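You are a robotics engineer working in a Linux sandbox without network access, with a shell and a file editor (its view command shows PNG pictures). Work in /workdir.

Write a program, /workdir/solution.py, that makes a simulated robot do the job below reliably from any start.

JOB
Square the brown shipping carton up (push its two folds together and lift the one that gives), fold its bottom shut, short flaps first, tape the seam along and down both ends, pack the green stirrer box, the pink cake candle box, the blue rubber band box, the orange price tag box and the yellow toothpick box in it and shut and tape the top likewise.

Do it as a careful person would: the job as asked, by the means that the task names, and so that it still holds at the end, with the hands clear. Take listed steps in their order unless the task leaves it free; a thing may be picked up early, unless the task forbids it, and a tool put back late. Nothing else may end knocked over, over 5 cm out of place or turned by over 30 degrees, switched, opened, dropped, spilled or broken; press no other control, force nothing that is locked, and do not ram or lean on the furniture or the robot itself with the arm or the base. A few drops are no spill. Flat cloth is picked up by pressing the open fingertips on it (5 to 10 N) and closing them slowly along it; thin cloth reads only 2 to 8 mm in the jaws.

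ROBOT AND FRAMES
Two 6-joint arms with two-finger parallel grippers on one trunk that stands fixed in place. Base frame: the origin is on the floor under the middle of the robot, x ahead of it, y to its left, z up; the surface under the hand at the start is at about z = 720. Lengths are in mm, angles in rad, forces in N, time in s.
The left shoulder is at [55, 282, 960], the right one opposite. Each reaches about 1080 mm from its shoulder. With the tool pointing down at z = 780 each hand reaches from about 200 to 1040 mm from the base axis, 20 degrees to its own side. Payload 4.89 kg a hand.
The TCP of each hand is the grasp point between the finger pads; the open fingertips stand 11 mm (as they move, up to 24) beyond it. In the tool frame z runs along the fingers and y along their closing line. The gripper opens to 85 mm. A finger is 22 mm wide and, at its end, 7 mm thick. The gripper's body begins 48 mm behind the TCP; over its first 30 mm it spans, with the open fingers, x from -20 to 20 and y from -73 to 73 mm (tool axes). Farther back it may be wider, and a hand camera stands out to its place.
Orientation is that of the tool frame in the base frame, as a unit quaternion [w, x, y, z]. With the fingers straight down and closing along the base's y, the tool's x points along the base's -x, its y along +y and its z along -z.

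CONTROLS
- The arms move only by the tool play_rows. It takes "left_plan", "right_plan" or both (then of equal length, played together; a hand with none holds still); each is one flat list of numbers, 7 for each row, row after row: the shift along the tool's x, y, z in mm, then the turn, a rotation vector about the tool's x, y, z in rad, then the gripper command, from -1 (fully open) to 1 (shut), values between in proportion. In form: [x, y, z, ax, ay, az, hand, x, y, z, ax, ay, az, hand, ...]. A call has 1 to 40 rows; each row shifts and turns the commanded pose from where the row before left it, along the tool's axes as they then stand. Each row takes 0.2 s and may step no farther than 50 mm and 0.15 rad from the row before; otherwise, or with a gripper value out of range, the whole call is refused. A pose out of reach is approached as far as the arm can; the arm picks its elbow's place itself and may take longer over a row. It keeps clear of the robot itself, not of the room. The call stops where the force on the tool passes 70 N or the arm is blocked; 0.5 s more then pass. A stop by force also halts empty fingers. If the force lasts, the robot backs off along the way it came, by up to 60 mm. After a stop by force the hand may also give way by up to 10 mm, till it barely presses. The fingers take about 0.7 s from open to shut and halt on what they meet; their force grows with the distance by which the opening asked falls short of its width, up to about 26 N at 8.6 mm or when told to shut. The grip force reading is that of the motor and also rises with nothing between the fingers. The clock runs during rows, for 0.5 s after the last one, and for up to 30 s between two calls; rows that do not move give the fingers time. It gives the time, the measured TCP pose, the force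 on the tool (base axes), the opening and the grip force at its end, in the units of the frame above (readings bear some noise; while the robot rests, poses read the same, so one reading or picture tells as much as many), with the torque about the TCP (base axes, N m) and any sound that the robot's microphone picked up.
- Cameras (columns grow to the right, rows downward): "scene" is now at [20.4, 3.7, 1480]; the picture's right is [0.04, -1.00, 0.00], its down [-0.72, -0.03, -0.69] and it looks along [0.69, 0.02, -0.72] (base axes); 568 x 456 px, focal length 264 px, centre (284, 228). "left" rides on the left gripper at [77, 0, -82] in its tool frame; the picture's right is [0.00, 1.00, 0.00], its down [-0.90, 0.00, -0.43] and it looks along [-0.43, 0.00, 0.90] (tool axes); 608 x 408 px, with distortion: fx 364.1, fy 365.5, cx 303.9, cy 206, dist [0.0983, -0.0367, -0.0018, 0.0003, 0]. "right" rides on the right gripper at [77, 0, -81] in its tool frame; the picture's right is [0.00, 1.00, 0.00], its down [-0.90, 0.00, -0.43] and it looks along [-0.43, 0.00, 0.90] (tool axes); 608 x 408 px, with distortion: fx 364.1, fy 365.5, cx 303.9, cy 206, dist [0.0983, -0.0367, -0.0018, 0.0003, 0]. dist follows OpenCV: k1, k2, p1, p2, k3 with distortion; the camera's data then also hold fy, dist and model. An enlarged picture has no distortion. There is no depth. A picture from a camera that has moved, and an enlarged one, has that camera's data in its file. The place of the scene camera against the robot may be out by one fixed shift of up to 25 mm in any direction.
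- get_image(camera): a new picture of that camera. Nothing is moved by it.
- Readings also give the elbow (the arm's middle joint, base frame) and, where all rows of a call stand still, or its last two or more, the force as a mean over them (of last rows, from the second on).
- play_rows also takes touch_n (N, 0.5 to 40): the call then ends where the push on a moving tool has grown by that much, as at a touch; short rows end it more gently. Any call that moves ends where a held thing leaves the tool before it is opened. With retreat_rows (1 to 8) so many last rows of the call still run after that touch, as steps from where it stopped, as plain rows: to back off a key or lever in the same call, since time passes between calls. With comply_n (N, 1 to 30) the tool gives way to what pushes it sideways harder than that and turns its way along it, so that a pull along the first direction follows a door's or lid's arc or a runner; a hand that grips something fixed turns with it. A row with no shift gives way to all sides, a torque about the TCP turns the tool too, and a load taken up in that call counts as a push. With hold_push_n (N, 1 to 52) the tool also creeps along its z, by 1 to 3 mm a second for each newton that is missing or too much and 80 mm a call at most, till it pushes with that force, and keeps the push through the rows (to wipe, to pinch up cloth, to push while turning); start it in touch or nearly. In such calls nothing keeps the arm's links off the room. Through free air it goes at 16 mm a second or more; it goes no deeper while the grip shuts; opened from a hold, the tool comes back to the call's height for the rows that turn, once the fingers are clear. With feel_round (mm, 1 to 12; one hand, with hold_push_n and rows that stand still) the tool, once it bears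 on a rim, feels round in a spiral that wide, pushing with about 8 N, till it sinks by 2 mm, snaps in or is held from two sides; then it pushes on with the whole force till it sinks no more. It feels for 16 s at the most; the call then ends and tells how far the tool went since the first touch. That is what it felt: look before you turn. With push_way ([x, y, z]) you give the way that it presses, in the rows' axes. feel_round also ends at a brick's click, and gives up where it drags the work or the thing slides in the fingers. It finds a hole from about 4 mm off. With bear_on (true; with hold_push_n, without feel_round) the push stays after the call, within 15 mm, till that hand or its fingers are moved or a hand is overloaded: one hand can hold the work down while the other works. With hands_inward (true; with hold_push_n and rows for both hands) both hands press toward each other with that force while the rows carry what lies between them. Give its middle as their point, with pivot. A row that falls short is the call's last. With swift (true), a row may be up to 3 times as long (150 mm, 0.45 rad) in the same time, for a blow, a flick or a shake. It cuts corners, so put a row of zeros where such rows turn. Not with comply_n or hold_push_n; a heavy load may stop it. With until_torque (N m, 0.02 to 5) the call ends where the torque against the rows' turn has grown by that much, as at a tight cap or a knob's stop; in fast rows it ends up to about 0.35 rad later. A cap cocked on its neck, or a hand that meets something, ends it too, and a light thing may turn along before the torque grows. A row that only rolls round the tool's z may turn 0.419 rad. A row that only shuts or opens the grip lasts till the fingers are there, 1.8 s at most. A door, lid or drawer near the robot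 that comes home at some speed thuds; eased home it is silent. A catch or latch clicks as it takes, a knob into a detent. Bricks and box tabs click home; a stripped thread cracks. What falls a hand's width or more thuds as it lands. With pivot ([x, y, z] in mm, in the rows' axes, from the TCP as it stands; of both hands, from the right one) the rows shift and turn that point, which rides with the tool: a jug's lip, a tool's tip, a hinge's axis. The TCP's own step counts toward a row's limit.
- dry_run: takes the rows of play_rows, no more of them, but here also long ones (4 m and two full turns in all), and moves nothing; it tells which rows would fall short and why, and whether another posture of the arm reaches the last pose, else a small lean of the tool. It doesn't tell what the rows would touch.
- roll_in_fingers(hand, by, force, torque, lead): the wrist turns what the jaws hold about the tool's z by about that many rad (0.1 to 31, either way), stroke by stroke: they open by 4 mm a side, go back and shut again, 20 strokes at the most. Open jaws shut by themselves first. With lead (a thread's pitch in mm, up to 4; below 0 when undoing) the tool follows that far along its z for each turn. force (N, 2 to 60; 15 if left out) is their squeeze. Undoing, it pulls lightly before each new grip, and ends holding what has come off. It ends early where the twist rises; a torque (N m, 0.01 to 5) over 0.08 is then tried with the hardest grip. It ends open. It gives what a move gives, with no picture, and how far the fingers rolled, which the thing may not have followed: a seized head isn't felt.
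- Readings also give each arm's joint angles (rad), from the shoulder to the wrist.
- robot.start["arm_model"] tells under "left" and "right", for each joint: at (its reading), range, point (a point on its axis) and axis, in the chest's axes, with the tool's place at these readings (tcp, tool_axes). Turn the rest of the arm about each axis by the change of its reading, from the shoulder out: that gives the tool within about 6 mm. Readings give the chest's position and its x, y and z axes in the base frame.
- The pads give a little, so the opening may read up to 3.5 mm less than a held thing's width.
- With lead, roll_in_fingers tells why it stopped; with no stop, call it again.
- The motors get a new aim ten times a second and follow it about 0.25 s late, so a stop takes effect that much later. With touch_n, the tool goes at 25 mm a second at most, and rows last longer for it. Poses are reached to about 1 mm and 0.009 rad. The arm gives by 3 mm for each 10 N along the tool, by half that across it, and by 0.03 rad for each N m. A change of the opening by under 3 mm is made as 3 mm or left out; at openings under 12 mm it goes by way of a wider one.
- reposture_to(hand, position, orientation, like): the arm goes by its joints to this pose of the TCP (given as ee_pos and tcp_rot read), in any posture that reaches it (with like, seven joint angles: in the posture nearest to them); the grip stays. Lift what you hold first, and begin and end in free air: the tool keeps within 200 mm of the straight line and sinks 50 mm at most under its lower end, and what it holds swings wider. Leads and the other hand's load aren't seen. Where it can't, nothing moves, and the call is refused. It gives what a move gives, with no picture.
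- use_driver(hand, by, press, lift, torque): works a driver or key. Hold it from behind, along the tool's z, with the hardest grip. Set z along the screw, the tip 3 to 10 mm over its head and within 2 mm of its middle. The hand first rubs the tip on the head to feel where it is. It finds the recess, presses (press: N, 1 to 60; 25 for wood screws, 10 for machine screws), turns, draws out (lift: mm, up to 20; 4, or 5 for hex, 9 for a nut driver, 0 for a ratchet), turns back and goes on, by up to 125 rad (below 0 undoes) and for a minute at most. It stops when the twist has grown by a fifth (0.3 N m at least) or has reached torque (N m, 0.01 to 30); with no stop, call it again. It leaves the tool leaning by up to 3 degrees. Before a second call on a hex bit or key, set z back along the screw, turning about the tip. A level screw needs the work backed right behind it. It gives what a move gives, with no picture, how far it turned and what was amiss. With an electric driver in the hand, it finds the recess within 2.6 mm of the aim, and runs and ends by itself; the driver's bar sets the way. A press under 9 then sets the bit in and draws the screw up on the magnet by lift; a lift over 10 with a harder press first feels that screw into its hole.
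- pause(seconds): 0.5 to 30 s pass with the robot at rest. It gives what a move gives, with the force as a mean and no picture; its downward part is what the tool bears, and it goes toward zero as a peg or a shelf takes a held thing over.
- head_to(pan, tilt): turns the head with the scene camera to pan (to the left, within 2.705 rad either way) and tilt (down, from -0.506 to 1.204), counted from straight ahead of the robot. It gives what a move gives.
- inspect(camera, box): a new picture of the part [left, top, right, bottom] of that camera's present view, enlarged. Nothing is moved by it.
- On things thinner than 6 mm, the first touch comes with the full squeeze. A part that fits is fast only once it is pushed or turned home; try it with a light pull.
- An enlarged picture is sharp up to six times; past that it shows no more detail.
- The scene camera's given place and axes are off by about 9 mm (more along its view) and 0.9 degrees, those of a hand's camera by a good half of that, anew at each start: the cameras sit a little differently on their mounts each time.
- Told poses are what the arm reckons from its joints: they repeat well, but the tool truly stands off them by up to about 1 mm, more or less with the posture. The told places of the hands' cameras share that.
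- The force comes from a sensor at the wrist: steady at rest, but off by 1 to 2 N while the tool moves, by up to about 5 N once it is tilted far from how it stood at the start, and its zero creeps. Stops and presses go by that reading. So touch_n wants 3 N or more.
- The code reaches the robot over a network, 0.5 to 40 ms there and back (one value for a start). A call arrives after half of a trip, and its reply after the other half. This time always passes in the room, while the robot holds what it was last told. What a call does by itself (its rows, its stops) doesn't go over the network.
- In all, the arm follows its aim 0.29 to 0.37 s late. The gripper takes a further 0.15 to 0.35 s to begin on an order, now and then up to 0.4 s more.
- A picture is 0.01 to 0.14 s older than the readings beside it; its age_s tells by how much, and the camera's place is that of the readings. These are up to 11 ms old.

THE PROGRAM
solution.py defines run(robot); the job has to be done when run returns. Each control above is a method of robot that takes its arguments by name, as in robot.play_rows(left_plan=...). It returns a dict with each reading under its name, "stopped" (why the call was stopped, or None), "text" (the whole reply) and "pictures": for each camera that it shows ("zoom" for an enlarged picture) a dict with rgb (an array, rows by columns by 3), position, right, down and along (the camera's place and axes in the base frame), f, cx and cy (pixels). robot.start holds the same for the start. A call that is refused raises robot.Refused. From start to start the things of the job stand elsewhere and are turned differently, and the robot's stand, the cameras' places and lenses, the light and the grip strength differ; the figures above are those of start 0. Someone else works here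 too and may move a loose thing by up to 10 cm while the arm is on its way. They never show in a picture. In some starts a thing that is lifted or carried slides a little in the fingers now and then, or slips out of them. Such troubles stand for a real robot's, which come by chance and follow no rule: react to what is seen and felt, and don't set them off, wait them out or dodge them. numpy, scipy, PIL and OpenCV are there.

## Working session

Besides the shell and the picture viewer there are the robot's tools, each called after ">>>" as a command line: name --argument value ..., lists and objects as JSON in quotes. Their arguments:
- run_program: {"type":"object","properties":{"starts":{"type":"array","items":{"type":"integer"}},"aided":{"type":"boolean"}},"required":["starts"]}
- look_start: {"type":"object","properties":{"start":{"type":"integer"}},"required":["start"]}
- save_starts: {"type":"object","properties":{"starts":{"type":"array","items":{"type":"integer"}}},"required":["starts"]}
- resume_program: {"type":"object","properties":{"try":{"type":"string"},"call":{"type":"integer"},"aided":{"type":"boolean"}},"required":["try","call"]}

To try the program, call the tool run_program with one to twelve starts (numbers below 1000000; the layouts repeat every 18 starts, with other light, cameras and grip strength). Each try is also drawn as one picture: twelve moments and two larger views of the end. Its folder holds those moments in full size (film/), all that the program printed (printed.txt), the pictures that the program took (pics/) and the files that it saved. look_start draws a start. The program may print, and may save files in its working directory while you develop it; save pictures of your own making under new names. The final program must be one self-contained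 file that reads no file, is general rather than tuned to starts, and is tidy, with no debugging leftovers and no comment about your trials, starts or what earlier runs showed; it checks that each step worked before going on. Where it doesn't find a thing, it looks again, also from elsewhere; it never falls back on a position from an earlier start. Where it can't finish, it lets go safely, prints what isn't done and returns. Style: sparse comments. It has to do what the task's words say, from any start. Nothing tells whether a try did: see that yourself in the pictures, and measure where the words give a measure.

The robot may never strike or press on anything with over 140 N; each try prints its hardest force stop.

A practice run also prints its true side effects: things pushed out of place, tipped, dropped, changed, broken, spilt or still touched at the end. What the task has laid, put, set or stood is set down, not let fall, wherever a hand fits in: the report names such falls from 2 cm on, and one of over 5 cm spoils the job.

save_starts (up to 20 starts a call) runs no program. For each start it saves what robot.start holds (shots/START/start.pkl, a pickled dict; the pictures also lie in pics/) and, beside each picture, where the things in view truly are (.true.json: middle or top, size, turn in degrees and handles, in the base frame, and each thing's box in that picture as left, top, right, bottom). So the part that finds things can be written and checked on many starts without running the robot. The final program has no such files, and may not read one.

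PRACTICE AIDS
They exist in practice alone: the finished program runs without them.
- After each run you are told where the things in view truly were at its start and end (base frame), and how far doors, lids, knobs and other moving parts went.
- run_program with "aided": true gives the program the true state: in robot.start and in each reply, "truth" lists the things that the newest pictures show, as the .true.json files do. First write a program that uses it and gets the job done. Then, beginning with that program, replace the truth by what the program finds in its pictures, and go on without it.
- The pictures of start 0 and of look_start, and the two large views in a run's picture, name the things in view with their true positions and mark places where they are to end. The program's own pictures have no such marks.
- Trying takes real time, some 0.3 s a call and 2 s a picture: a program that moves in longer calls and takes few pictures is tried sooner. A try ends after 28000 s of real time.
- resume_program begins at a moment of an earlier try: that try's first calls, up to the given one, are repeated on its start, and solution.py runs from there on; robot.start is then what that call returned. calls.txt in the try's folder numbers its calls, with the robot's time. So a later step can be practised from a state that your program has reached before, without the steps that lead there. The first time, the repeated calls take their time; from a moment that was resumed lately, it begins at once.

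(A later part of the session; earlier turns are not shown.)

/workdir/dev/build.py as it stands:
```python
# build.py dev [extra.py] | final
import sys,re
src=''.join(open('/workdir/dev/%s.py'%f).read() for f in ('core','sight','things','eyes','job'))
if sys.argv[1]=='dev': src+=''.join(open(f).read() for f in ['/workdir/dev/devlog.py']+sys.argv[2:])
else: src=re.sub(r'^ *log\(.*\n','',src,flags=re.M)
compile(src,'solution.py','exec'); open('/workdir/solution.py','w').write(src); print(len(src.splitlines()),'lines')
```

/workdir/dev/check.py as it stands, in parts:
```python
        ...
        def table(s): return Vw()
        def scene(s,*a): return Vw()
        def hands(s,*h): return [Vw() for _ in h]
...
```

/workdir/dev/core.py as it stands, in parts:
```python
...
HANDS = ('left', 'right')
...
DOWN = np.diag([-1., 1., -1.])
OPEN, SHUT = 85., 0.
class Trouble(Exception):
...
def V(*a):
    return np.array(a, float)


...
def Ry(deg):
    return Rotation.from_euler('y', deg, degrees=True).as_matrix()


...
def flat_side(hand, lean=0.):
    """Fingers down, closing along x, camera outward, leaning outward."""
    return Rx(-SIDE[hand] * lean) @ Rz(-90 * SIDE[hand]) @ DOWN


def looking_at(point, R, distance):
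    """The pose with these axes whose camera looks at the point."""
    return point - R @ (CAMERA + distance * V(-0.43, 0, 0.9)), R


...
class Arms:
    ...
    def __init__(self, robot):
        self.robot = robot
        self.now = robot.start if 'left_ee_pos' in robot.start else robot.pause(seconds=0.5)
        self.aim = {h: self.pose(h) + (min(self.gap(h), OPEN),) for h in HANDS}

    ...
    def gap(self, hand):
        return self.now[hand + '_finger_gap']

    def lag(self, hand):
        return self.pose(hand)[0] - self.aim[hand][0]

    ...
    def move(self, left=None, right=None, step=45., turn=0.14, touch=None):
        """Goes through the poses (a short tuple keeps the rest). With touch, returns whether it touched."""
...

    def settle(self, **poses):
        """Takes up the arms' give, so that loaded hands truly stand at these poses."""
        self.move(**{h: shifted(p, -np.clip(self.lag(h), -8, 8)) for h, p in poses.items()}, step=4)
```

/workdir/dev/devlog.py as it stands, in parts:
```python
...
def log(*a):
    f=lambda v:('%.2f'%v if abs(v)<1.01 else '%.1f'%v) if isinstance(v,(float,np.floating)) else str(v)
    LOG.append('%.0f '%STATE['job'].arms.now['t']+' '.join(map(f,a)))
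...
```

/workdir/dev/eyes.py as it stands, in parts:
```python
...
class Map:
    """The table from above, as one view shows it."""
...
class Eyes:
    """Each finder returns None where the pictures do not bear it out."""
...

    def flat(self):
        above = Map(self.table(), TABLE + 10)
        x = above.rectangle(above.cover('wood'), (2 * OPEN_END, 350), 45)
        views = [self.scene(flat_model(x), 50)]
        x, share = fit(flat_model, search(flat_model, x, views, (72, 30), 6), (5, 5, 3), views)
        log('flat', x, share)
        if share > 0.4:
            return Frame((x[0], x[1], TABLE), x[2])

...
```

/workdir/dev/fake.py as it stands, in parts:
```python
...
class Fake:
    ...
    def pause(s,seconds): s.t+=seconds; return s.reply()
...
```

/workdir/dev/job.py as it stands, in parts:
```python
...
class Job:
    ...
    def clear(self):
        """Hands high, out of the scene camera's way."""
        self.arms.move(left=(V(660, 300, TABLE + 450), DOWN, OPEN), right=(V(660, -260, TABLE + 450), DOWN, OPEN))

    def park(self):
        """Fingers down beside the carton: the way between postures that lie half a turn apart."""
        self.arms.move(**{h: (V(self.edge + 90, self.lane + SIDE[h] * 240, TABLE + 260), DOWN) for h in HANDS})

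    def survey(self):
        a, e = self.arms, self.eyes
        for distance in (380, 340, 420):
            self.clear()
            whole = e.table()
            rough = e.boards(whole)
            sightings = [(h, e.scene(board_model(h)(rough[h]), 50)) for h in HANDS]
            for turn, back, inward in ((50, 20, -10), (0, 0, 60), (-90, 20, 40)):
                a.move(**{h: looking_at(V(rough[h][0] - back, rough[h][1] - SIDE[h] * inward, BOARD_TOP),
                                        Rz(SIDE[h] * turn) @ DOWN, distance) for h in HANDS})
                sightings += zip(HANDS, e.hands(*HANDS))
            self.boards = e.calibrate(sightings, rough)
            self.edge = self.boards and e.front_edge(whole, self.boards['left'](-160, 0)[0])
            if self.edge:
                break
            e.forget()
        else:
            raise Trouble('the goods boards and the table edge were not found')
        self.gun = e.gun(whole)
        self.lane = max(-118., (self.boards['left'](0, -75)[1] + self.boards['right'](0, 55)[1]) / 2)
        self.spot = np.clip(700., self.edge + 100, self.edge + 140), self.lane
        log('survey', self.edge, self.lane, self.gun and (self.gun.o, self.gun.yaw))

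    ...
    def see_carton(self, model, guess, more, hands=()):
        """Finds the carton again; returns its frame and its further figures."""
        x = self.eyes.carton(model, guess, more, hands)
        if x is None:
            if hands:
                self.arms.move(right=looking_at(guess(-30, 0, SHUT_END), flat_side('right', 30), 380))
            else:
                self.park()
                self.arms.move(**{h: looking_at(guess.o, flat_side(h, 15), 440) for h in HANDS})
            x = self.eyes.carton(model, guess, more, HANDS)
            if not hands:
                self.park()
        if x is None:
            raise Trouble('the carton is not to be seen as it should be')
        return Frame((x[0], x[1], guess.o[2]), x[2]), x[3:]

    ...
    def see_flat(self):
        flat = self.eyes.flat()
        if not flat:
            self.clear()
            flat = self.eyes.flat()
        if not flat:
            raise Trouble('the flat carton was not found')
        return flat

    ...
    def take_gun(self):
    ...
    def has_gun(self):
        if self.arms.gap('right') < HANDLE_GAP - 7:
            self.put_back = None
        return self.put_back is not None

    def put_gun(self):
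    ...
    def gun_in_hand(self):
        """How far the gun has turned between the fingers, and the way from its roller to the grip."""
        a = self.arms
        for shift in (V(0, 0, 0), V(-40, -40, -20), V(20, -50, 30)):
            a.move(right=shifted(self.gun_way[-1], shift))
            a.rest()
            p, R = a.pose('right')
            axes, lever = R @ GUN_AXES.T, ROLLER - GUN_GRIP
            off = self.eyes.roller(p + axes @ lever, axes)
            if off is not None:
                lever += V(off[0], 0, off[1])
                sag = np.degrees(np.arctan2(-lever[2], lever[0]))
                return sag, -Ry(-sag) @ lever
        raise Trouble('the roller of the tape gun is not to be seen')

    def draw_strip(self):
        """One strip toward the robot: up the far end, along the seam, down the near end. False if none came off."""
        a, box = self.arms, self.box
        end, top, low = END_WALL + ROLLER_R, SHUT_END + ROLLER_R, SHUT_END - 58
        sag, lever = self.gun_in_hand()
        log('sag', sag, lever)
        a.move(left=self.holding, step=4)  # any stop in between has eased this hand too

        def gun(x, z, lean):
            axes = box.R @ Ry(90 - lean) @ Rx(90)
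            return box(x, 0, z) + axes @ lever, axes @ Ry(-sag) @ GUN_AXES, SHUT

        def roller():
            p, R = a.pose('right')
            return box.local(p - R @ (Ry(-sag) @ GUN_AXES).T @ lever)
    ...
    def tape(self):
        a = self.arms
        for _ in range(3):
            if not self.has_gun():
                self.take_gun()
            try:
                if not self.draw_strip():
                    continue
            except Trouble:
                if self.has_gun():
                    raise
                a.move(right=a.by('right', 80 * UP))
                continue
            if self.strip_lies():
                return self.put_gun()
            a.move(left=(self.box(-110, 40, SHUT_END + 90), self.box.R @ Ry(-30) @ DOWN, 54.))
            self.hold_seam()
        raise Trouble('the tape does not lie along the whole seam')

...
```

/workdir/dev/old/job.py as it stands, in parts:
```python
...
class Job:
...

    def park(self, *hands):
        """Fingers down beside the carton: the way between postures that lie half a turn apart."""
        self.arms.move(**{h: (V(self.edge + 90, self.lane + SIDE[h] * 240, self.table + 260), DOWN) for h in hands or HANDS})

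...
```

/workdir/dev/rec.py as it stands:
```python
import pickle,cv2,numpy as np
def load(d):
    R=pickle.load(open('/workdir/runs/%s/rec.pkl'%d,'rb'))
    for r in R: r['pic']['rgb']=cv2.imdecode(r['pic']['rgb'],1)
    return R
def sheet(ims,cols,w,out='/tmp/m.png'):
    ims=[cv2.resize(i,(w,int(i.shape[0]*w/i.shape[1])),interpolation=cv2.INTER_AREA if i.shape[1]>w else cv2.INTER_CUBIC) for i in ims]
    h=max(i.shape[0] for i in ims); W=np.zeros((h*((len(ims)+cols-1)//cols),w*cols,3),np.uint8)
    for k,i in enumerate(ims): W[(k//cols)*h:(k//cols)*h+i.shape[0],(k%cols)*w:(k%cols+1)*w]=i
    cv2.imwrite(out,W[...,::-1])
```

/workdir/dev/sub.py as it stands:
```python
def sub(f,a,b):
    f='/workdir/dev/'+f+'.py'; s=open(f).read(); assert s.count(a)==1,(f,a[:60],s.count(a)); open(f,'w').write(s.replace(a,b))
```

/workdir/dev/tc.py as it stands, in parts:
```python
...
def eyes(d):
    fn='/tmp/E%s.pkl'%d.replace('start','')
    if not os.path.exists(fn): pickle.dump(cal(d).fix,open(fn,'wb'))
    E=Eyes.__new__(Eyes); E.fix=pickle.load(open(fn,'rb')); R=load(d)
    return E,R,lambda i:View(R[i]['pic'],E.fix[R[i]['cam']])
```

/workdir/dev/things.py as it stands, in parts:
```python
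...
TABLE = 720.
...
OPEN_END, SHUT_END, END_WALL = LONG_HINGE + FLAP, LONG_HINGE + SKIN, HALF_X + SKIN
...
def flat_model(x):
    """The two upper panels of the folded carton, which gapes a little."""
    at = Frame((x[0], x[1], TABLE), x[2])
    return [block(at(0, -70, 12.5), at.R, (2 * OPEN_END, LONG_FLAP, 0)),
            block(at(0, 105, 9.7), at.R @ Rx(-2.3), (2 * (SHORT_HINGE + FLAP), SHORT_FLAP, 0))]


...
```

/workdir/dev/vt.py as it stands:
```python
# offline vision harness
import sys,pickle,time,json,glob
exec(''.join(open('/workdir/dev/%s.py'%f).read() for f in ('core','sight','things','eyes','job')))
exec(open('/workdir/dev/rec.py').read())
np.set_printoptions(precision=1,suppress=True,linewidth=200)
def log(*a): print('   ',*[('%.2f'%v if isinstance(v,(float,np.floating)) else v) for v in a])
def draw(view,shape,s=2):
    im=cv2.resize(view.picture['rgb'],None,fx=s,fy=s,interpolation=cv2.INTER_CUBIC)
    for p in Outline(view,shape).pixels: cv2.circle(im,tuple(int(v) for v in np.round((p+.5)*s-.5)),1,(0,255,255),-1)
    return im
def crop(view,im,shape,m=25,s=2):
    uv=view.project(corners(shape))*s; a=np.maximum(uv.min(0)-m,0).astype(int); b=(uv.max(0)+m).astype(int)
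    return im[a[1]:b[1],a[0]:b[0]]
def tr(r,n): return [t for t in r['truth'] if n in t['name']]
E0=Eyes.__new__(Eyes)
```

```bash
cd /workdir; cat > /tmp/ed.py <<'E'
exec(open('/workdir/dev/sub.py').read())
sub('job','''                return sag, -Ry(-sag) @ lever
        raise Trouble('the roller of the tape gun is not to be seen')

    def draw_strip(self):
''','''                return sag, -Ry(-sag) @ lever

    def ready_gun(self):
        """Has the gun in hand; takes it anew where it sits badly."""
        for tries in range(3):
            if not self.has_gun():
                self.take_gun()
            seat = self.gun_in_hand()
            log('sag', seat)
            if seat and (abs(seat[0]) < 6.5 or tries == 2):
                return seat
            if self.has_gun():
                self.put_gun()
        raise Trouble('the roller of the tape gun is not to be seen')

    def draw_strip(self, sag, lever):
''')
sub('job','''        sag, lever = self.gun_in_hand()
        log('sag', sag, lever)
''','')
sub('job','''            if not self.has_gun():
                self.take_gun()
            try:
                if not self.draw_strip():
''','''            seat = self.ready_gun()
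            try:
                if not self.draw_strip(*seat):
''')
sub('job','''        flat = self.eyes.flat()
        if not flat:
            self.clear()
            flat = self.eyes.flat()
        if not flat:
''','''        a, e = self.arms, self.eyes
        flat = e.flat()
        if not flat:
            self.clear()
            flat = e.flat()
        if not flat:
            a.move(right=looking_at(V(self.edge + 160, self.lane, TABLE), DOWN, 460))
            flat = e.flat('right')
        if not flat:
''')
sub('eyes','''    def flat(self):
        above = Map(self.table(), TABLE + 10)
''','''    def flat(self, *hands):
        near = hands and self.hands(*hands)
        above = Map(near[0] if near else self.table(), TABLE + 10)
''')
sub('eyes',"views = [self.scene(flat_model(x), 50)]","views = near or [self.scene(flat_model(x), 50)]")
s=open('/workdir/dev/core.py').read(); s=s[:s.index('\n    def settle(')]
s=s.replace("robot.start if 'left_ee_pos' in robot.start else robot.pause(seconds=0.5)","robot.start")
open('/workdir/dev/core.py','w').write(s)
E
python3 /tmp/ed.py; grep -n "settle" dev/{core,job,eyes}.py; cat > dev/x3.py <<'E'
# dev only: makes the program's own first looks fail, to exercise the fallbacks
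CNT={}
def once(k,n=1):
    CNT[k]=CNT.get(k,0)+1; return CNT[k]<=n
_flat=Eyes.flat
def flat(s,*h):
    r=_flat(s,*h)
    return None if not h and once('flat',4) else r
Eyes.flat=flat
_carton=Eyes.carton
def carton(s,model,guess,more,hands=()):
    r=_carton(s,model,guess,more,hands); CNT['c']=CNT.get('c',0)+1
    if CNT['c']%2: log('FORCED carton miss'); return None
    return r
Eyes.carton=carton
_roller=Eyes.roller
def roller(s,*a):
    r=_roller(s,*a)
    return V(0,-40) if once('roller') else r
Eyes.roller=roller
_taped=Eyes.taped
def taped(s,view,box,xs,zs):
    r=_taped(s,view,box,xs,zs); CNT['t']=CNT.get('t',0)+1
    return r&(CNT['t'] not in (1,3))
Eyes.taped=taped
_seek=Job.seek
def seek(s,name,tops,stage):
    r=_seek(s,name,tops,stage); log('seek',name,stage,r and r[0].o)
    if name=='green' and stage<3 and once('g',3) or name=='blue' and stage==0: return None
    return r
Job.seek=seek
_held=Eyes.held
def held(s,name,*a):
    r=_held(s,name,*a)
    return r+V(30,0,0,0) if name in('pink','yellow') and once('h'+name) else r
Eyes.held=held
_place=Job.place
def place(s,hand,name,*a):
    r=_place(s,hand,name,*a)
    return None if name in('orange','blue','yellow') else r
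Job.place=place
E
CLOSE=60 python3 dev/check.py 4 15 | sed 's/push_open.*31.6;*//'; python3 dev/build.py dev dev/x3.py
```

```text
== 4 edge 635 t 423: 
== 15 edge 548 t 423:  draw_strip:1198 limit q3 r 0.143
1506 lines
```

>>> run_program --starts '[666,696,703,736]' --aided true

```text
start 666: the program ran to its end; ended at 389 s after 259 calls; force stops 0; side effects: none; picture: runs/034_start666/film.png
truly, at the start (base frame, mm): brown shipping carton middle [739.0, 10.0, 722.0], turned -96.0 degrees; green stirrer box middle [625.0, 222.0, 747.0], turned -92.0 degrees; brown shipping carton inside top [695.0, 14.0, 793.0], turned -96.0 degrees; pink cake candle box middle [710.0, 222.0, 745.0], turned -86.0 degrees; blue rubber band box middle [755.0, -306.0, 749.0], turned -96.0 degrees; orange price tag box middle [792.0, 222.0, 746.0], turned -93.0 degrees; yellow toothpick box middle [665.0, -302.0, 747.0], turned -90.0 degrees; short goods board middle [713.0, -304.0, 726.0], turned -93.0 degrees; red tape gun middle [758.0, -478.0, 749.0], turned 8.0 degrees; brown shipping carton right wall middle [722.0, -165.0, 724.0], turned to 2.0 degrees (shut 90.0, open 0.0); brown shipping carton right bottom flap middle [640.0, -156.0, 724.0], turned to -0.0 degrees (shut 90.0, open 0.0); brown shipping carton right top flap middle [804.0, -172.0, 724.0], turned to -0.0 degrees (shut 90.0, open 0.0); brown shipping carton back wall middle [726.0, -129.0, 731.0], turned to 178.0 degrees (shut 90.0, open 0.0); brown shipping carton back bottom flap middle [640.0, -121.0, 731.0], turned to 0.0 degrees (shut 90.0, open 0.0); brown shipping carton back top flap middle [812.0, -138.0, 731.0], turned to 0.0 degrees (shut 90.0, open 0.0); brown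 shipping carton left bottom flap middle [661.0, 53.0, 728.0], turned to 0.0 degrees (shut 90.0, open 0.0)
truly, at the end (base frame, mm): brown shipping carton middle [696.0, 20.0, 841.0], turned 179.0 degrees; green stirrer box middle [625.0, 222.0, 747.0], turned -92.0 degrees; brown shipping carton inside top [694.0, -52.0, 886.0], turned 179.0 degrees; pink cake candle box middle [710.0, 222.0, 745.0], turned -86.0 degrees; blue rubber band box middle [755.0, -306.0, 749.0], turned -96.0 degrees; orange price tag box middle [792.0, 222.0, 746.0], turned -93.0 degrees; yellow toothpick box middle [665.0, -302.0, 747.0], turned -90.0 degrees; short goods board middle [713.0, -304.0, 726.0], turned -93.0 degrees; red tape gun middle [764.0, -495.0, 749.0], turned -7.0 degrees; brown shipping carton back wall middle [687.0, -124.0, 841.0], turned to 92.7 degrees (shut 90.0, open 0.0); brown shipping carton front bottom flap middle [695.0, -16.0, 892.0], turned to 90.3 degrees (shut 90.0, open 0.0); brown shipping carton back bottom flap middle [687.0, -88.0, 892.0], turned to 90.2 degrees (shut 90.0, open 0.0); brown shipping carton right bottom flap middle [620.0, -53.0, 888.0], turned to 90.0 degrees (shut 90.0, open 0.0); brown shipping carton back top flap middle [687.0, -124.0, 755.0], turned to 0.3 degrees (shut 90.0, open 0.0); brown shipping carton left bottom flap middle [762.0, -52.0, 888.0], turned to 90.0 degrees (shut 90.0, open 0.0); brown shipping carton right wall middle [584.0, -51.0, 841.0], turned to 87.3 degrees (shut 90.0, open 0.0)
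truly, parts that move: brown shipping carton right wall turns from 90 (shut) to 0 (open) degrees: 2 at the start, 2 to 134.6 on the way, 87.3 at the end; brown shipping carton right bottom flap turns from 90 (shut) to 0 (open) degrees: -0 at the start, -0 to 91.1 on the way, 90 at the end; brown shipping carton right top flap turns from 90 (shut) to 0 (open) degrees: -0 at the start, -0 to 0.3 on the way, 0.2 at the end; brown shipping carton back wall turns from 90 (shut) to 0 (open) degrees: 178 at the start, 45.4 to 178 on the way, 92.7 at the end; brown shipping carton back bottom flap turns from 90 (shut) to 0 (open) degrees: 0 at the start, 0 to 90.4 on the way, 90.2 at the end; brown shipping carton back top flap turns from 90 (shut) to 0 (open) degrees: 0 at the start, -0.3 to 2.6 on the way, 0.3 at the end; brown shipping carton left bottom flap turns from 90 (shut) to 0 (open) degrees: 0 at the start, 0 to 90.8 on the way, 90 at the end; brown shipping carton left wall turns from 90 (shut) to 0 (open) degrees: 2 at the start, 2 to 134.6 on the way, 87.3 at the end
Stopped, because the carton is not to be seen as it should be. Not done: tape the bottom, turn it over, pack the goods, shut the top, tape the top.

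start 696: the program ran to its end; ended at 379 s after 258 calls; force stops 0; side effects: none; picture: runs/034_start696/film.png
truly, at the start (base frame, mm): brown shipping carton middle [795.0, 8.0, 722.0], turned -72.0 degrees; green stirrer box middle [708.0, 220.0, 747.0], turned 69.0 degrees; brown shipping carton inside top [752.0, -5.0, 793.0], turned -72.0 degrees; pink cake candle box middle [810.0, 222.0, 745.0], turned -86.0 degrees; blue rubber band box middle [845.0, -316.0, 749.0], turned -91.0 degrees; orange price tag box middle [898.0, 199.0, 746.0], turned 126.0 degrees; yellow toothpick box middle [755.0, -320.0, 747.0], turned -85.0 degrees; brown shipping carton left bottom flap middle [706.0, 17.0, 728.0], turned to 0.0 degrees (shut 90.0, open 0.0); brown shipping carton back bottom flap middle [755.0, -151.0, 731.0], turned to 0.0 degrees (shut 90.0, open 0.0); brown shipping carton right bottom flap middle [769.0, -184.0, 724.0], turned to -0.0 degrees (shut 90.0, open 0.0); brown shipping carton front bottom flap middle [713.0, -18.0, 722.0], turned to 0.0 degrees (shut 90.0, open 0.0); brown shipping carton left wall middle [784.0, 42.0, 728.0], turned to 2.0 degrees (shut 90.0, open 0.0); long goods board middle [850.0, 222.0, 730.0], turned -90.0 degrees; short goods board middle [803.0, -318.0, 726.0], turned -88.0 degrees
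truly, at the end (base frame, mm): brown shipping carton middle [753.0, 15.0, 841.0], turned 179.0 degrees; green stirrer box middle [708.0, 220.0, 747.0], turned 69.0 degrees; brown shipping carton inside top [753.0, -56.0, 886.0], turned 179.0 degrees; pink cake candle box middle [810.0, 222.0, 745.0], turned -86.0 degrees; blue rubber band box middle [845.0, -316.0, 749.0], turned -91.0 degrees; orange price tag box middle [898.0, 199.0, 746.0], turned 126.0 degrees; yellow toothpick box middle [755.0, -320.0, 747.0], turned -85.0 degrees; short goods board middle [803.0, -318.0, 726.0], turned -88.0 degrees; red tape gun middle [893.0, -499.0, 749.0], turned -2.0 degrees; brown shipping carton front bottom flap middle [753.0, -20.0, 892.0], turned to 90.3 degrees (shut 90.0, open 0.0); brown shipping carton back wall middle [745.0, -128.0, 841.0], turned to 92.8 degrees (shut 90.0, open 0.0); brown shipping carton right bottom flap middle [678.0, -57.0, 888.0], turned to 90.0 degrees (shut 90.0, open 0.0); brown shipping carton left bottom flap middle [820.0, -56.0, 888.0], turned to 90.0 degrees (shut 90.0, open 0.0); brown shipping carton back bottom flap middle [746.0, -92.0, 892.0], turned to 90.2 degrees (shut 90.0, open 0.0); brown shipping carton left wall middle [856.0, -58.0, 841.0], turned to 87.2 degrees (shut 90.0, open 0.0); brown shipping carton back top flap middle [745.0, -128.0, 755.0], turned to 0.6 degrees (shut 90.0, open 0.0)
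truly, parts that move: brown shipping carton left bottom flap turns from 90 (shut) to 0 (open) degrees: 0 at the start, 0 to 91.4 on the way, 90 at the end; brown shipping carton back bottom flap turns from 90 (shut) to 0 (open) degrees: 0 at the start, 0 to 90.4 on the way, 90.2 at the end; brown shipping carton right bottom flap turns from 90 (shut) to 0 (open) degrees: -0 at the start, -0 to 90.6 on the way, 90 at the end; brown shipping carton front bottom flap turns from 90 (shut) to 0 (open) degrees: 0 at the start, -1.5 to 90.3 on the way, 90.3 at the end; brown shipping carton left wall turns from 90 (shut) to 0 (open) degrees: 2 at the start, 2 to 134 on the way, 87.2 at the end; brown shipping carton left top flap turns from 90 (shut) to 0 (open) degrees: 0 at the start, 0 to 0 on the way, 0 at the end; brown shipping carton back wall turns from 90 (shut) to 0 (open) degrees: 178 at the start, 46 to 178 on the way, 92.8 at the end; brown shipping carton right wall turns from 90 (shut) to 0 (open) degrees: 2 at the start, 2 to 134 on the way, 87.2 at the end
Stopped, because the carton is not to be seen as it should be. Not done: tape the bottom, turn it over, pack the goods, shut the top, tape the top.

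start 703: the program ran to its end; ended at 371 s after 249 calls; force stops 0; side effects: none; picture: runs/034_start703/film.png
truly, at the start (base frame, mm): brown shipping carton middle [808.0, -48.0, 722.0], turned -91.0 degrees; green stirrer box middle [722.0, 189.0, 747.0], turned -95.0 degrees; brown shipping carton inside top [764.0, -47.0, 793.0], turned -91.0 degrees; pink cake candle box middle [807.0, 184.0, 745.0], turned -89.0 degrees; blue rubber band box middle [836.0, -373.0, 749.0], turned -100.0 degrees; orange price tag box middle [950.0, 115.0, 746.0], turned 2.0 degrees; yellow toothpick box middle [747.0, -362.0, 747.0], turned -94.0 degrees; brown shipping carton back bottom flap middle [719.0, -186.0, 731.0], turned to 0.0 degrees (shut 90.0, open 0.0); brown shipping carton back wall middle [806.0, -188.0, 731.0], turned to 178.0 degrees (shut 90.0, open 0.0); short goods board middle [795.0, -368.0, 726.0], turned -97.0 degrees; brown shipping carton front bottom flap middle [722.0, -47.0, 722.0], turned to 0.0 degrees (shut 90.0, open 0.0); long goods board middle [846.0, 181.0, 730.0], turned -93.0 degrees; brown shipping carton left bottom flap middle [727.0, -11.0, 728.0], turned to 0.0 degrees (shut 90.0, open 0.0); brown shipping carton back top flap middle [892.0, -190.0, 731.0], turned to 0.0 degrees (shut 90.0, open 0.0); brown shipping carton left wall middle [809.0, -13.0, 728.0], turned to 2.0 degrees (shut 90.0, open 0.0); rubber ball middle [971.0, 174.0, 754.0], turned -93.0 degrees
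truly, at the end (base frame, mm): brown shipping carton middle [756.0, -32.0, 841.0], turned 180.0 degrees; green stirrer box middle [722.0, 189.0, 747.0], turned -95.0 degrees; brown shipping carton inside top [756.0, -104.0, 886.0], turned 180.0 degrees; pink cake candle box middle [807.0, 184.0, 745.0], turned -89.0 degrees; blue rubber band box middle [837.0, -374.0, 749.0], turned -100.0 degrees; orange price tag box middle [950.0, 115.0, 746.0], turned 2.0 degrees; yellow toothpick box middle [748.0, -362.0, 747.0], turned -94.0 degrees; short goods board middle [796.0, -368.0, 726.0], turned -97.0 degrees; brown shipping carton back wall middle [749.0, -175.0, 841.0], turned to 92.7 degrees (shut 90.0, open 0.0); red tape gun middle [848.0, -528.0, 749.0], turned -7.0 degrees; brown shipping carton front bottom flap middle [756.0, -68.0, 892.0], turned to 90.3 degrees (shut 90.0, open 0.0); brown shipping carton back bottom flap middle [749.0, -140.0, 892.0], turned to 90.2 degrees (shut 90.0, open 0.0); brown shipping carton left bottom flap middle [824.0, -102.0, 888.0], turned to 90.0 degrees (shut 90.0, open 0.0); brown shipping carton right bottom flap middle [682.0, -105.0, 888.0], turned to 90.0 degrees (shut 90.0, open 0.0); brown shipping carton back top flap middle [749.0, -175.0, 755.0], turned to 0.8 degrees (shut 90.0, open 0.0); brown shipping carton left wall middle [860.0, -104.0, 841.0], turned to 87.3 degrees (shut 90.0, open 0.0)
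truly, parts that move: brown shipping carton back bottom flap turns from 90 (shut) to 0 (open) degrees: 0 at the start, 0 to 90.4 on the way, 90.2 at the end; brown shipping carton back wall turns from 90 (shut) to 0 (open) degrees: 178 at the start, 45.3 to 178 on the way, 92.7 at the end; brown shipping carton front bottom flap turns from 90 (shut) to 0 (open) degrees: 0 at the start, 0 to 90.3 on the way, 90.3 at the end; brown shipping carton left bottom flap turns from 90 (shut) to 0 (open) degrees: 0 at the start, 0 to 91 on the way, 90 at the end; brown shipping carton back top flap turns from 90 (shut) to 0 (open) degrees: 0 at the start, 0 to 3.4 on the way, 0.8 at the end; brown shipping carton left wall turns from 90 (shut) to 0 (open) degrees: 2 at the start, 2 to 134.7 on the way, 87.3 at the end; brown shipping carton right bottom flap turns from 90 (shut) to 0 (open) degrees: -0 at the start, -0 to 91.2 on the way, 90 at the end; brown shipping carton left top flap turns from 90 (shut) to 0 (open) degrees: 0 at the start, 0 to 0 on the way, 0 at the end
Stopped, because the carton is not to be seen as it should be. Not done: tape the bottom, turn it over, pack the goods, shut the top, tape the top.

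start 736: the program ran to its end; ended at 378 s after 254 calls; force stops 0; side effects: none; picture: runs/034_start736/film.png
truly, at the start (base frame, mm): brown shipping carton middle [793.0, -46.0, 722.0], turned -89.0 degrees; green stirrer box middle [662.0, 178.0, 747.0], turned -94.0 degrees; brown shipping carton inside top [749.0, -47.0, 793.0], turned -89.0 degrees; pink cake candle box middle [747.0, 176.0, 745.0], turned -88.0 degrees; blue rubber band box middle [764.0, -378.0, 749.0], turned -95.0 degrees; orange price tag box middle [829.0, 174.0, 746.0], turned -95.0 degrees; yellow toothpick box middle [674.0, -376.0, 747.0], turned -89.0 degrees; brown shipping carton back bottom flap middle [709.0, -188.0, 731.0], turned to 0.0 degrees (shut 90.0, open 0.0); short goods board middle [722.0, -377.0, 726.0], turned -92.0 degrees; brown shipping carton back wall middle [796.0, -186.0, 731.0], turned to 178.0 degrees (shut 90.0, open 0.0); long goods board middle [787.0, 175.0, 730.0], turned -92.0 degrees; brown shipping carton front bottom flap middle [707.0, -48.0, 722.0], turned to 0.0 degrees (shut 90.0, open 0.0); brown shipping carton back top flap middle [882.0, -185.0, 731.0], turned to 0.0 degrees (shut 90.0, open 0.0); brown shipping carton left bottom flap middle [710.0, -13.0, 728.0], turned to 0.0 degrees (shut 90.0, open 0.0); rubber ball middle [912.0, 171.0, 754.0], turned -92.0 degrees; brown shipping carton left wall middle [793.0, -11.0, 728.0], turned to 2.0 degrees (shut 90.0, open 0.0)
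truly, at the end (base frame, mm): brown shipping carton middle [709.0, -39.0, 841.0], turned 178.0 degrees; green stirrer box middle [662.0, 178.0, 747.0], turned -94.0 degrees; brown shipping carton inside top [707.0, -111.0, 886.0], turned 178.0 degrees; pink cake candle box middle [747.0, 176.0, 745.0], turned -88.0 degrees; blue rubber band box middle [764.0, -378.0, 749.0], turned -95.0 degrees; orange price tag box middle [829.0, 174.0, 746.0], turned -95.0 degrees; yellow toothpick box middle [674.0, -376.0, 747.0], turned -89.0 degrees; short goods board middle [722.0, -377.0, 726.0], turned -92.0 degrees; red tape gun middle [820.0, -555.0, 749.0], turned -6.0 degrees; brown shipping carton front bottom flap middle [708.0, -75.0, 892.0], turned to 90.3 degrees (shut 90.0, open 0.0); brown shipping carton back wall middle [698.0, -183.0, 841.0], turned to 92.8 degrees (shut 90.0, open 0.0); brown shipping carton back bottom flap middle [699.0, -147.0, 892.0], turned to 90.2 degrees (shut 90.0, open 0.0); brown shipping carton right bottom flap middle [632.0, -111.0, 888.0], turned to 90.0 degrees (shut 90.0, open 0.0); brown shipping carton left bottom flap middle [775.0, -111.0, 888.0], turned to 90.0 degrees (shut 90.0, open 0.0); brown shipping carton back top flap middle [698.0, -182.0, 755.0], turned to 0.3 degrees (shut 90.0, open 0.0); brown shipping carton left wall middle [810.0, -114.0, 841.0], turned to 87.2 degrees (shut 90.0, open 0.0)
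truly, parts that move: brown shipping carton back bottom flap turns from 90 (shut) to 0 (open) degrees: 0 at the start, 0 to 90.4 on the way, 90.2 at the end; brown shipping carton back wall turns from 90 (shut) to 0 (open) degrees: 178 at the start, 45.7 to 178 on the way, 92.8 at the end; brown shipping carton front bottom flap turns from 90 (shut) to 0 (open) degrees: 0 at the start, 0 to 90.3 on the way, 90.3 at the end; brown shipping carton back top flap turns from 90 (shut) to 0 (open) degrees: 0 at the start, 0 to 2.9 on the way, 0.3 at the end; brown shipping carton left bottom flap turns from 90 (shut) to 0 (open) degrees: 0 at the start, 0 to 92 on the way, 90 at the end; brown shipping carton left wall turns from 90 (shut) to 0 (open) degrees: 2 at the start, 2 to 134.3 on the way, 87.2 at the end; brown shipping carton right bottom flap turns from 90 (shut) to 0 (open) degrees: -0 at the start, -0 to 91.2 on the way, 90 at the end; brown shipping carton right wall turns from 90 (shut) to 0 (open) degrees: 2 at the start, 2 to 134.3 on the way, 87.2 at the end
Stopped, because the carton is not to be seen as it should be. Not done: tape the bottom, turn it over, pack the goods, shut the top, tape the top.
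```

```bash
cd /workdir; grep -E "flat \[|carton|tape|sag|File" runs/034_start703/log.txt | cut -c1-110; cat > /tmp/a.py <<'E'
exec(open('/workdir/dev/vt.py').read())
R=load('034_start703')
s=[r for r in R if r['cam']!='scene' and ('flat' in r['tag'] or 'carton' in r['tag'])]
print([(r['tag'][:14],r['cam'],r['t']) for r in s])
sheet([r['pic']['rgb'] for r in s[:1]+s[2:6]+s[-7:]],4,300)
E
python3 /tmp/a.py
```

```text
15 flat [ 806.2 -117.9   -1.1] 0.56
31 flat [ 806.2 -117.9   -1.2] 0.56
36 flat [ 807.1 -117.9   -1.6] 0.72
40 flat [ 806.2 -117.8   -1.1] 0.50
43 flat [ 806.1 -117.9   -1.1] 0.56
47 flat [ 807.1 -117.9   -1.6] 0.72
67 flat [ 729.7 -120.9    0.4] 0.57
71 flat [ 729.5 -121.2    0.4] 0.61
115 carton [728.6 -97.5   0.2   3.4] 0.81
115 FORCED carton miss
120 carton [733.8 -98.8  -0.5   2.9] 0.44
141 carton [ 749.5 -102.8    0.8   -2.7    0.2   -0.3] 0.60
141 FORCED carton miss
148 carton [ 750.5 -102.5    1.    -2.5    0.5    0.3] 0.38
193 carton [ 751.7 -103.1    0.1   -0.4] 0.39
193 FORCED carton miss
196 carton [ 753.5 -101.9    0.    -2.3] 0.40
219 sag (np.float64(12.370313564287114), array([-196.1,   31. ,   -0. ]))
248 sag (np.float64(1.3416830492432585), array([-192.2,   31. ,    0. ]))
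273 tape 0.45 0.38
286 sag (np.float64(1.0436094630994666), array([-192.2,   31. ,   -0. ]))
310 tape 0.45 0.40
338 carton [ 752.4 -103.5   -0.6   -1.3] 0.64
338 FORCED carton miss
346 carton [ 753.2 -105.3    0.1   -2.7] 0.21
346 carton [ 753.2 -105.3    0.1   -2.7] 0.22
  File "solution.py", line 1228, in tape
  File "solution.py", line 1206, in strip_lies
  File "solution.py", line 778, in see_standing
    box, more = self.see_carton(standing_model(guess.o[2] - TABLE), guess, (0, *flaps), hands)
  File "solution.py", line 774, in see_carton
    raise Trouble('the carton is not to be seen as it should be')
<run_path>.Trouble: the carton is not to be seen as it should be
[('flat<flat<see_', 'right', 35.6), ('flat<flat<see_', 'right', 47.2), ('carton<carton<', 'left', 120.1), ('carton<carton<', 'right', 120.1), ('carton<carton<', 'left', 147.7), ('carton<carton<', 'right', 147.7), ('carton<carton<', 'left', 193.2), ('carton<carton<', 'right', 193.2), ('carton<carton<', 'left', 196.3), ('carton<carton<', 'right', 196.3), ('carton<carton<', 'left', 345.6), ('carton<carton<', 'right', 345.6)]
```

View /tmp/m.png

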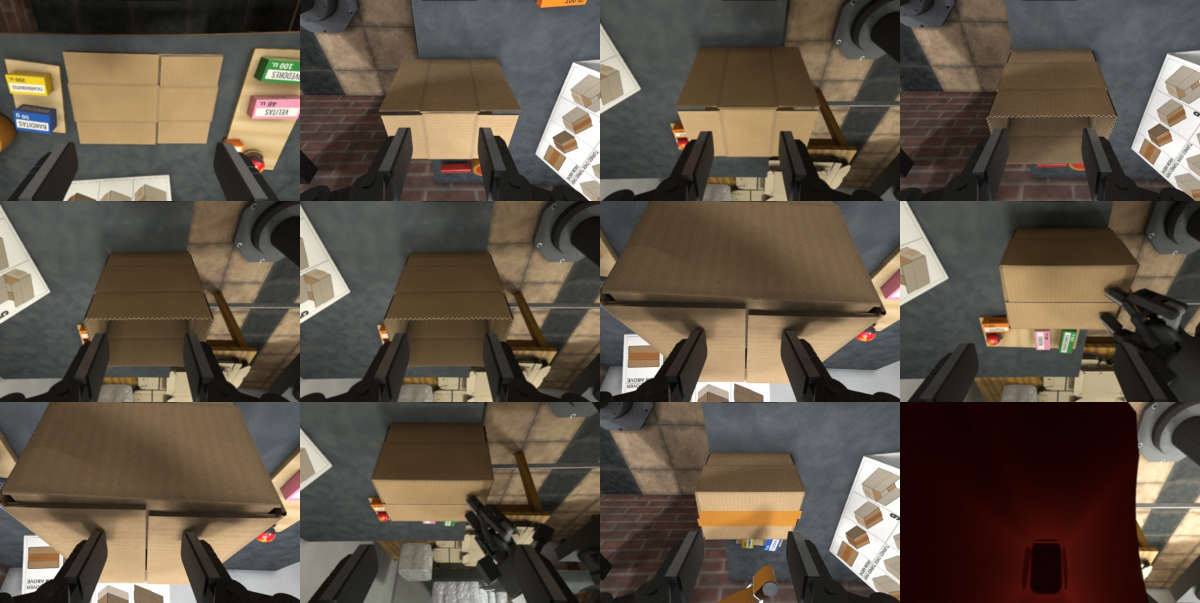

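```bash
cd /workdir; cat > /tmp/ed.py <<'E'
exec(open('/workdir/dev/sub.py').read())
sub('job','''        x = self.eyes.carton(model, guess, more, hands)
        if x is None:
            if hands:
                self.arms.move(right=looking_at(guess(-30, 0, SHUT_END), flat_side('right', 30), 380))
            else:
                self.park()
                self.arms.move(**{h: looking_at(guess.o, flat_side(h, 15), 440) for h in HANDS})
            x = self.eyes.carton(model, guess, more, HANDS)
            if not hands:
                self.park()
''','''        a, e = self.arms, self.eyes
        x = e.carton(model, guess, more, hands)
        if x is None and hands:
            a.move(right=looking_at(guess(-30, 0, SHUT_END), flat_side('right', 30), 380))
            x = e.carton(model, guess, more, hands)
        elif x is None:
            free = {h: a.aim[h] for h in HANDS if not a.holds(h)}
            self.park(*free)
            a.move(**{h: looking_at(guess.o, flat_side(h, 15), 440) + (OPEN,) for h in free})
            x = e.carton(model, guess, more, tuple(free))
            self.park(*free)
            a.move(**free)
''')
sub('job','''    def park(self):''','''    def park(self, *hands):''')
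sub('job','''TABLE + 260), DOWN) for h in HANDS})''','''TABLE + 260), DOWN) for h in hands or HANDS})''')
sub('core','''    def lag(self, hand):''','''    def holds(self, hand):
        return self.aim[hand][2] == SHUT and self.gap(hand) > 10

    def lag(self, hand):''')
E
python3 /tmp/ed.py; CLOSE=60 python3 dev/check.py 4 | sed 's/push_open.*31.6;*//'; python3 dev/build.py dev dev/x3.py
```

```text
== 4 edge 635 t 423: 
1511 lines
```

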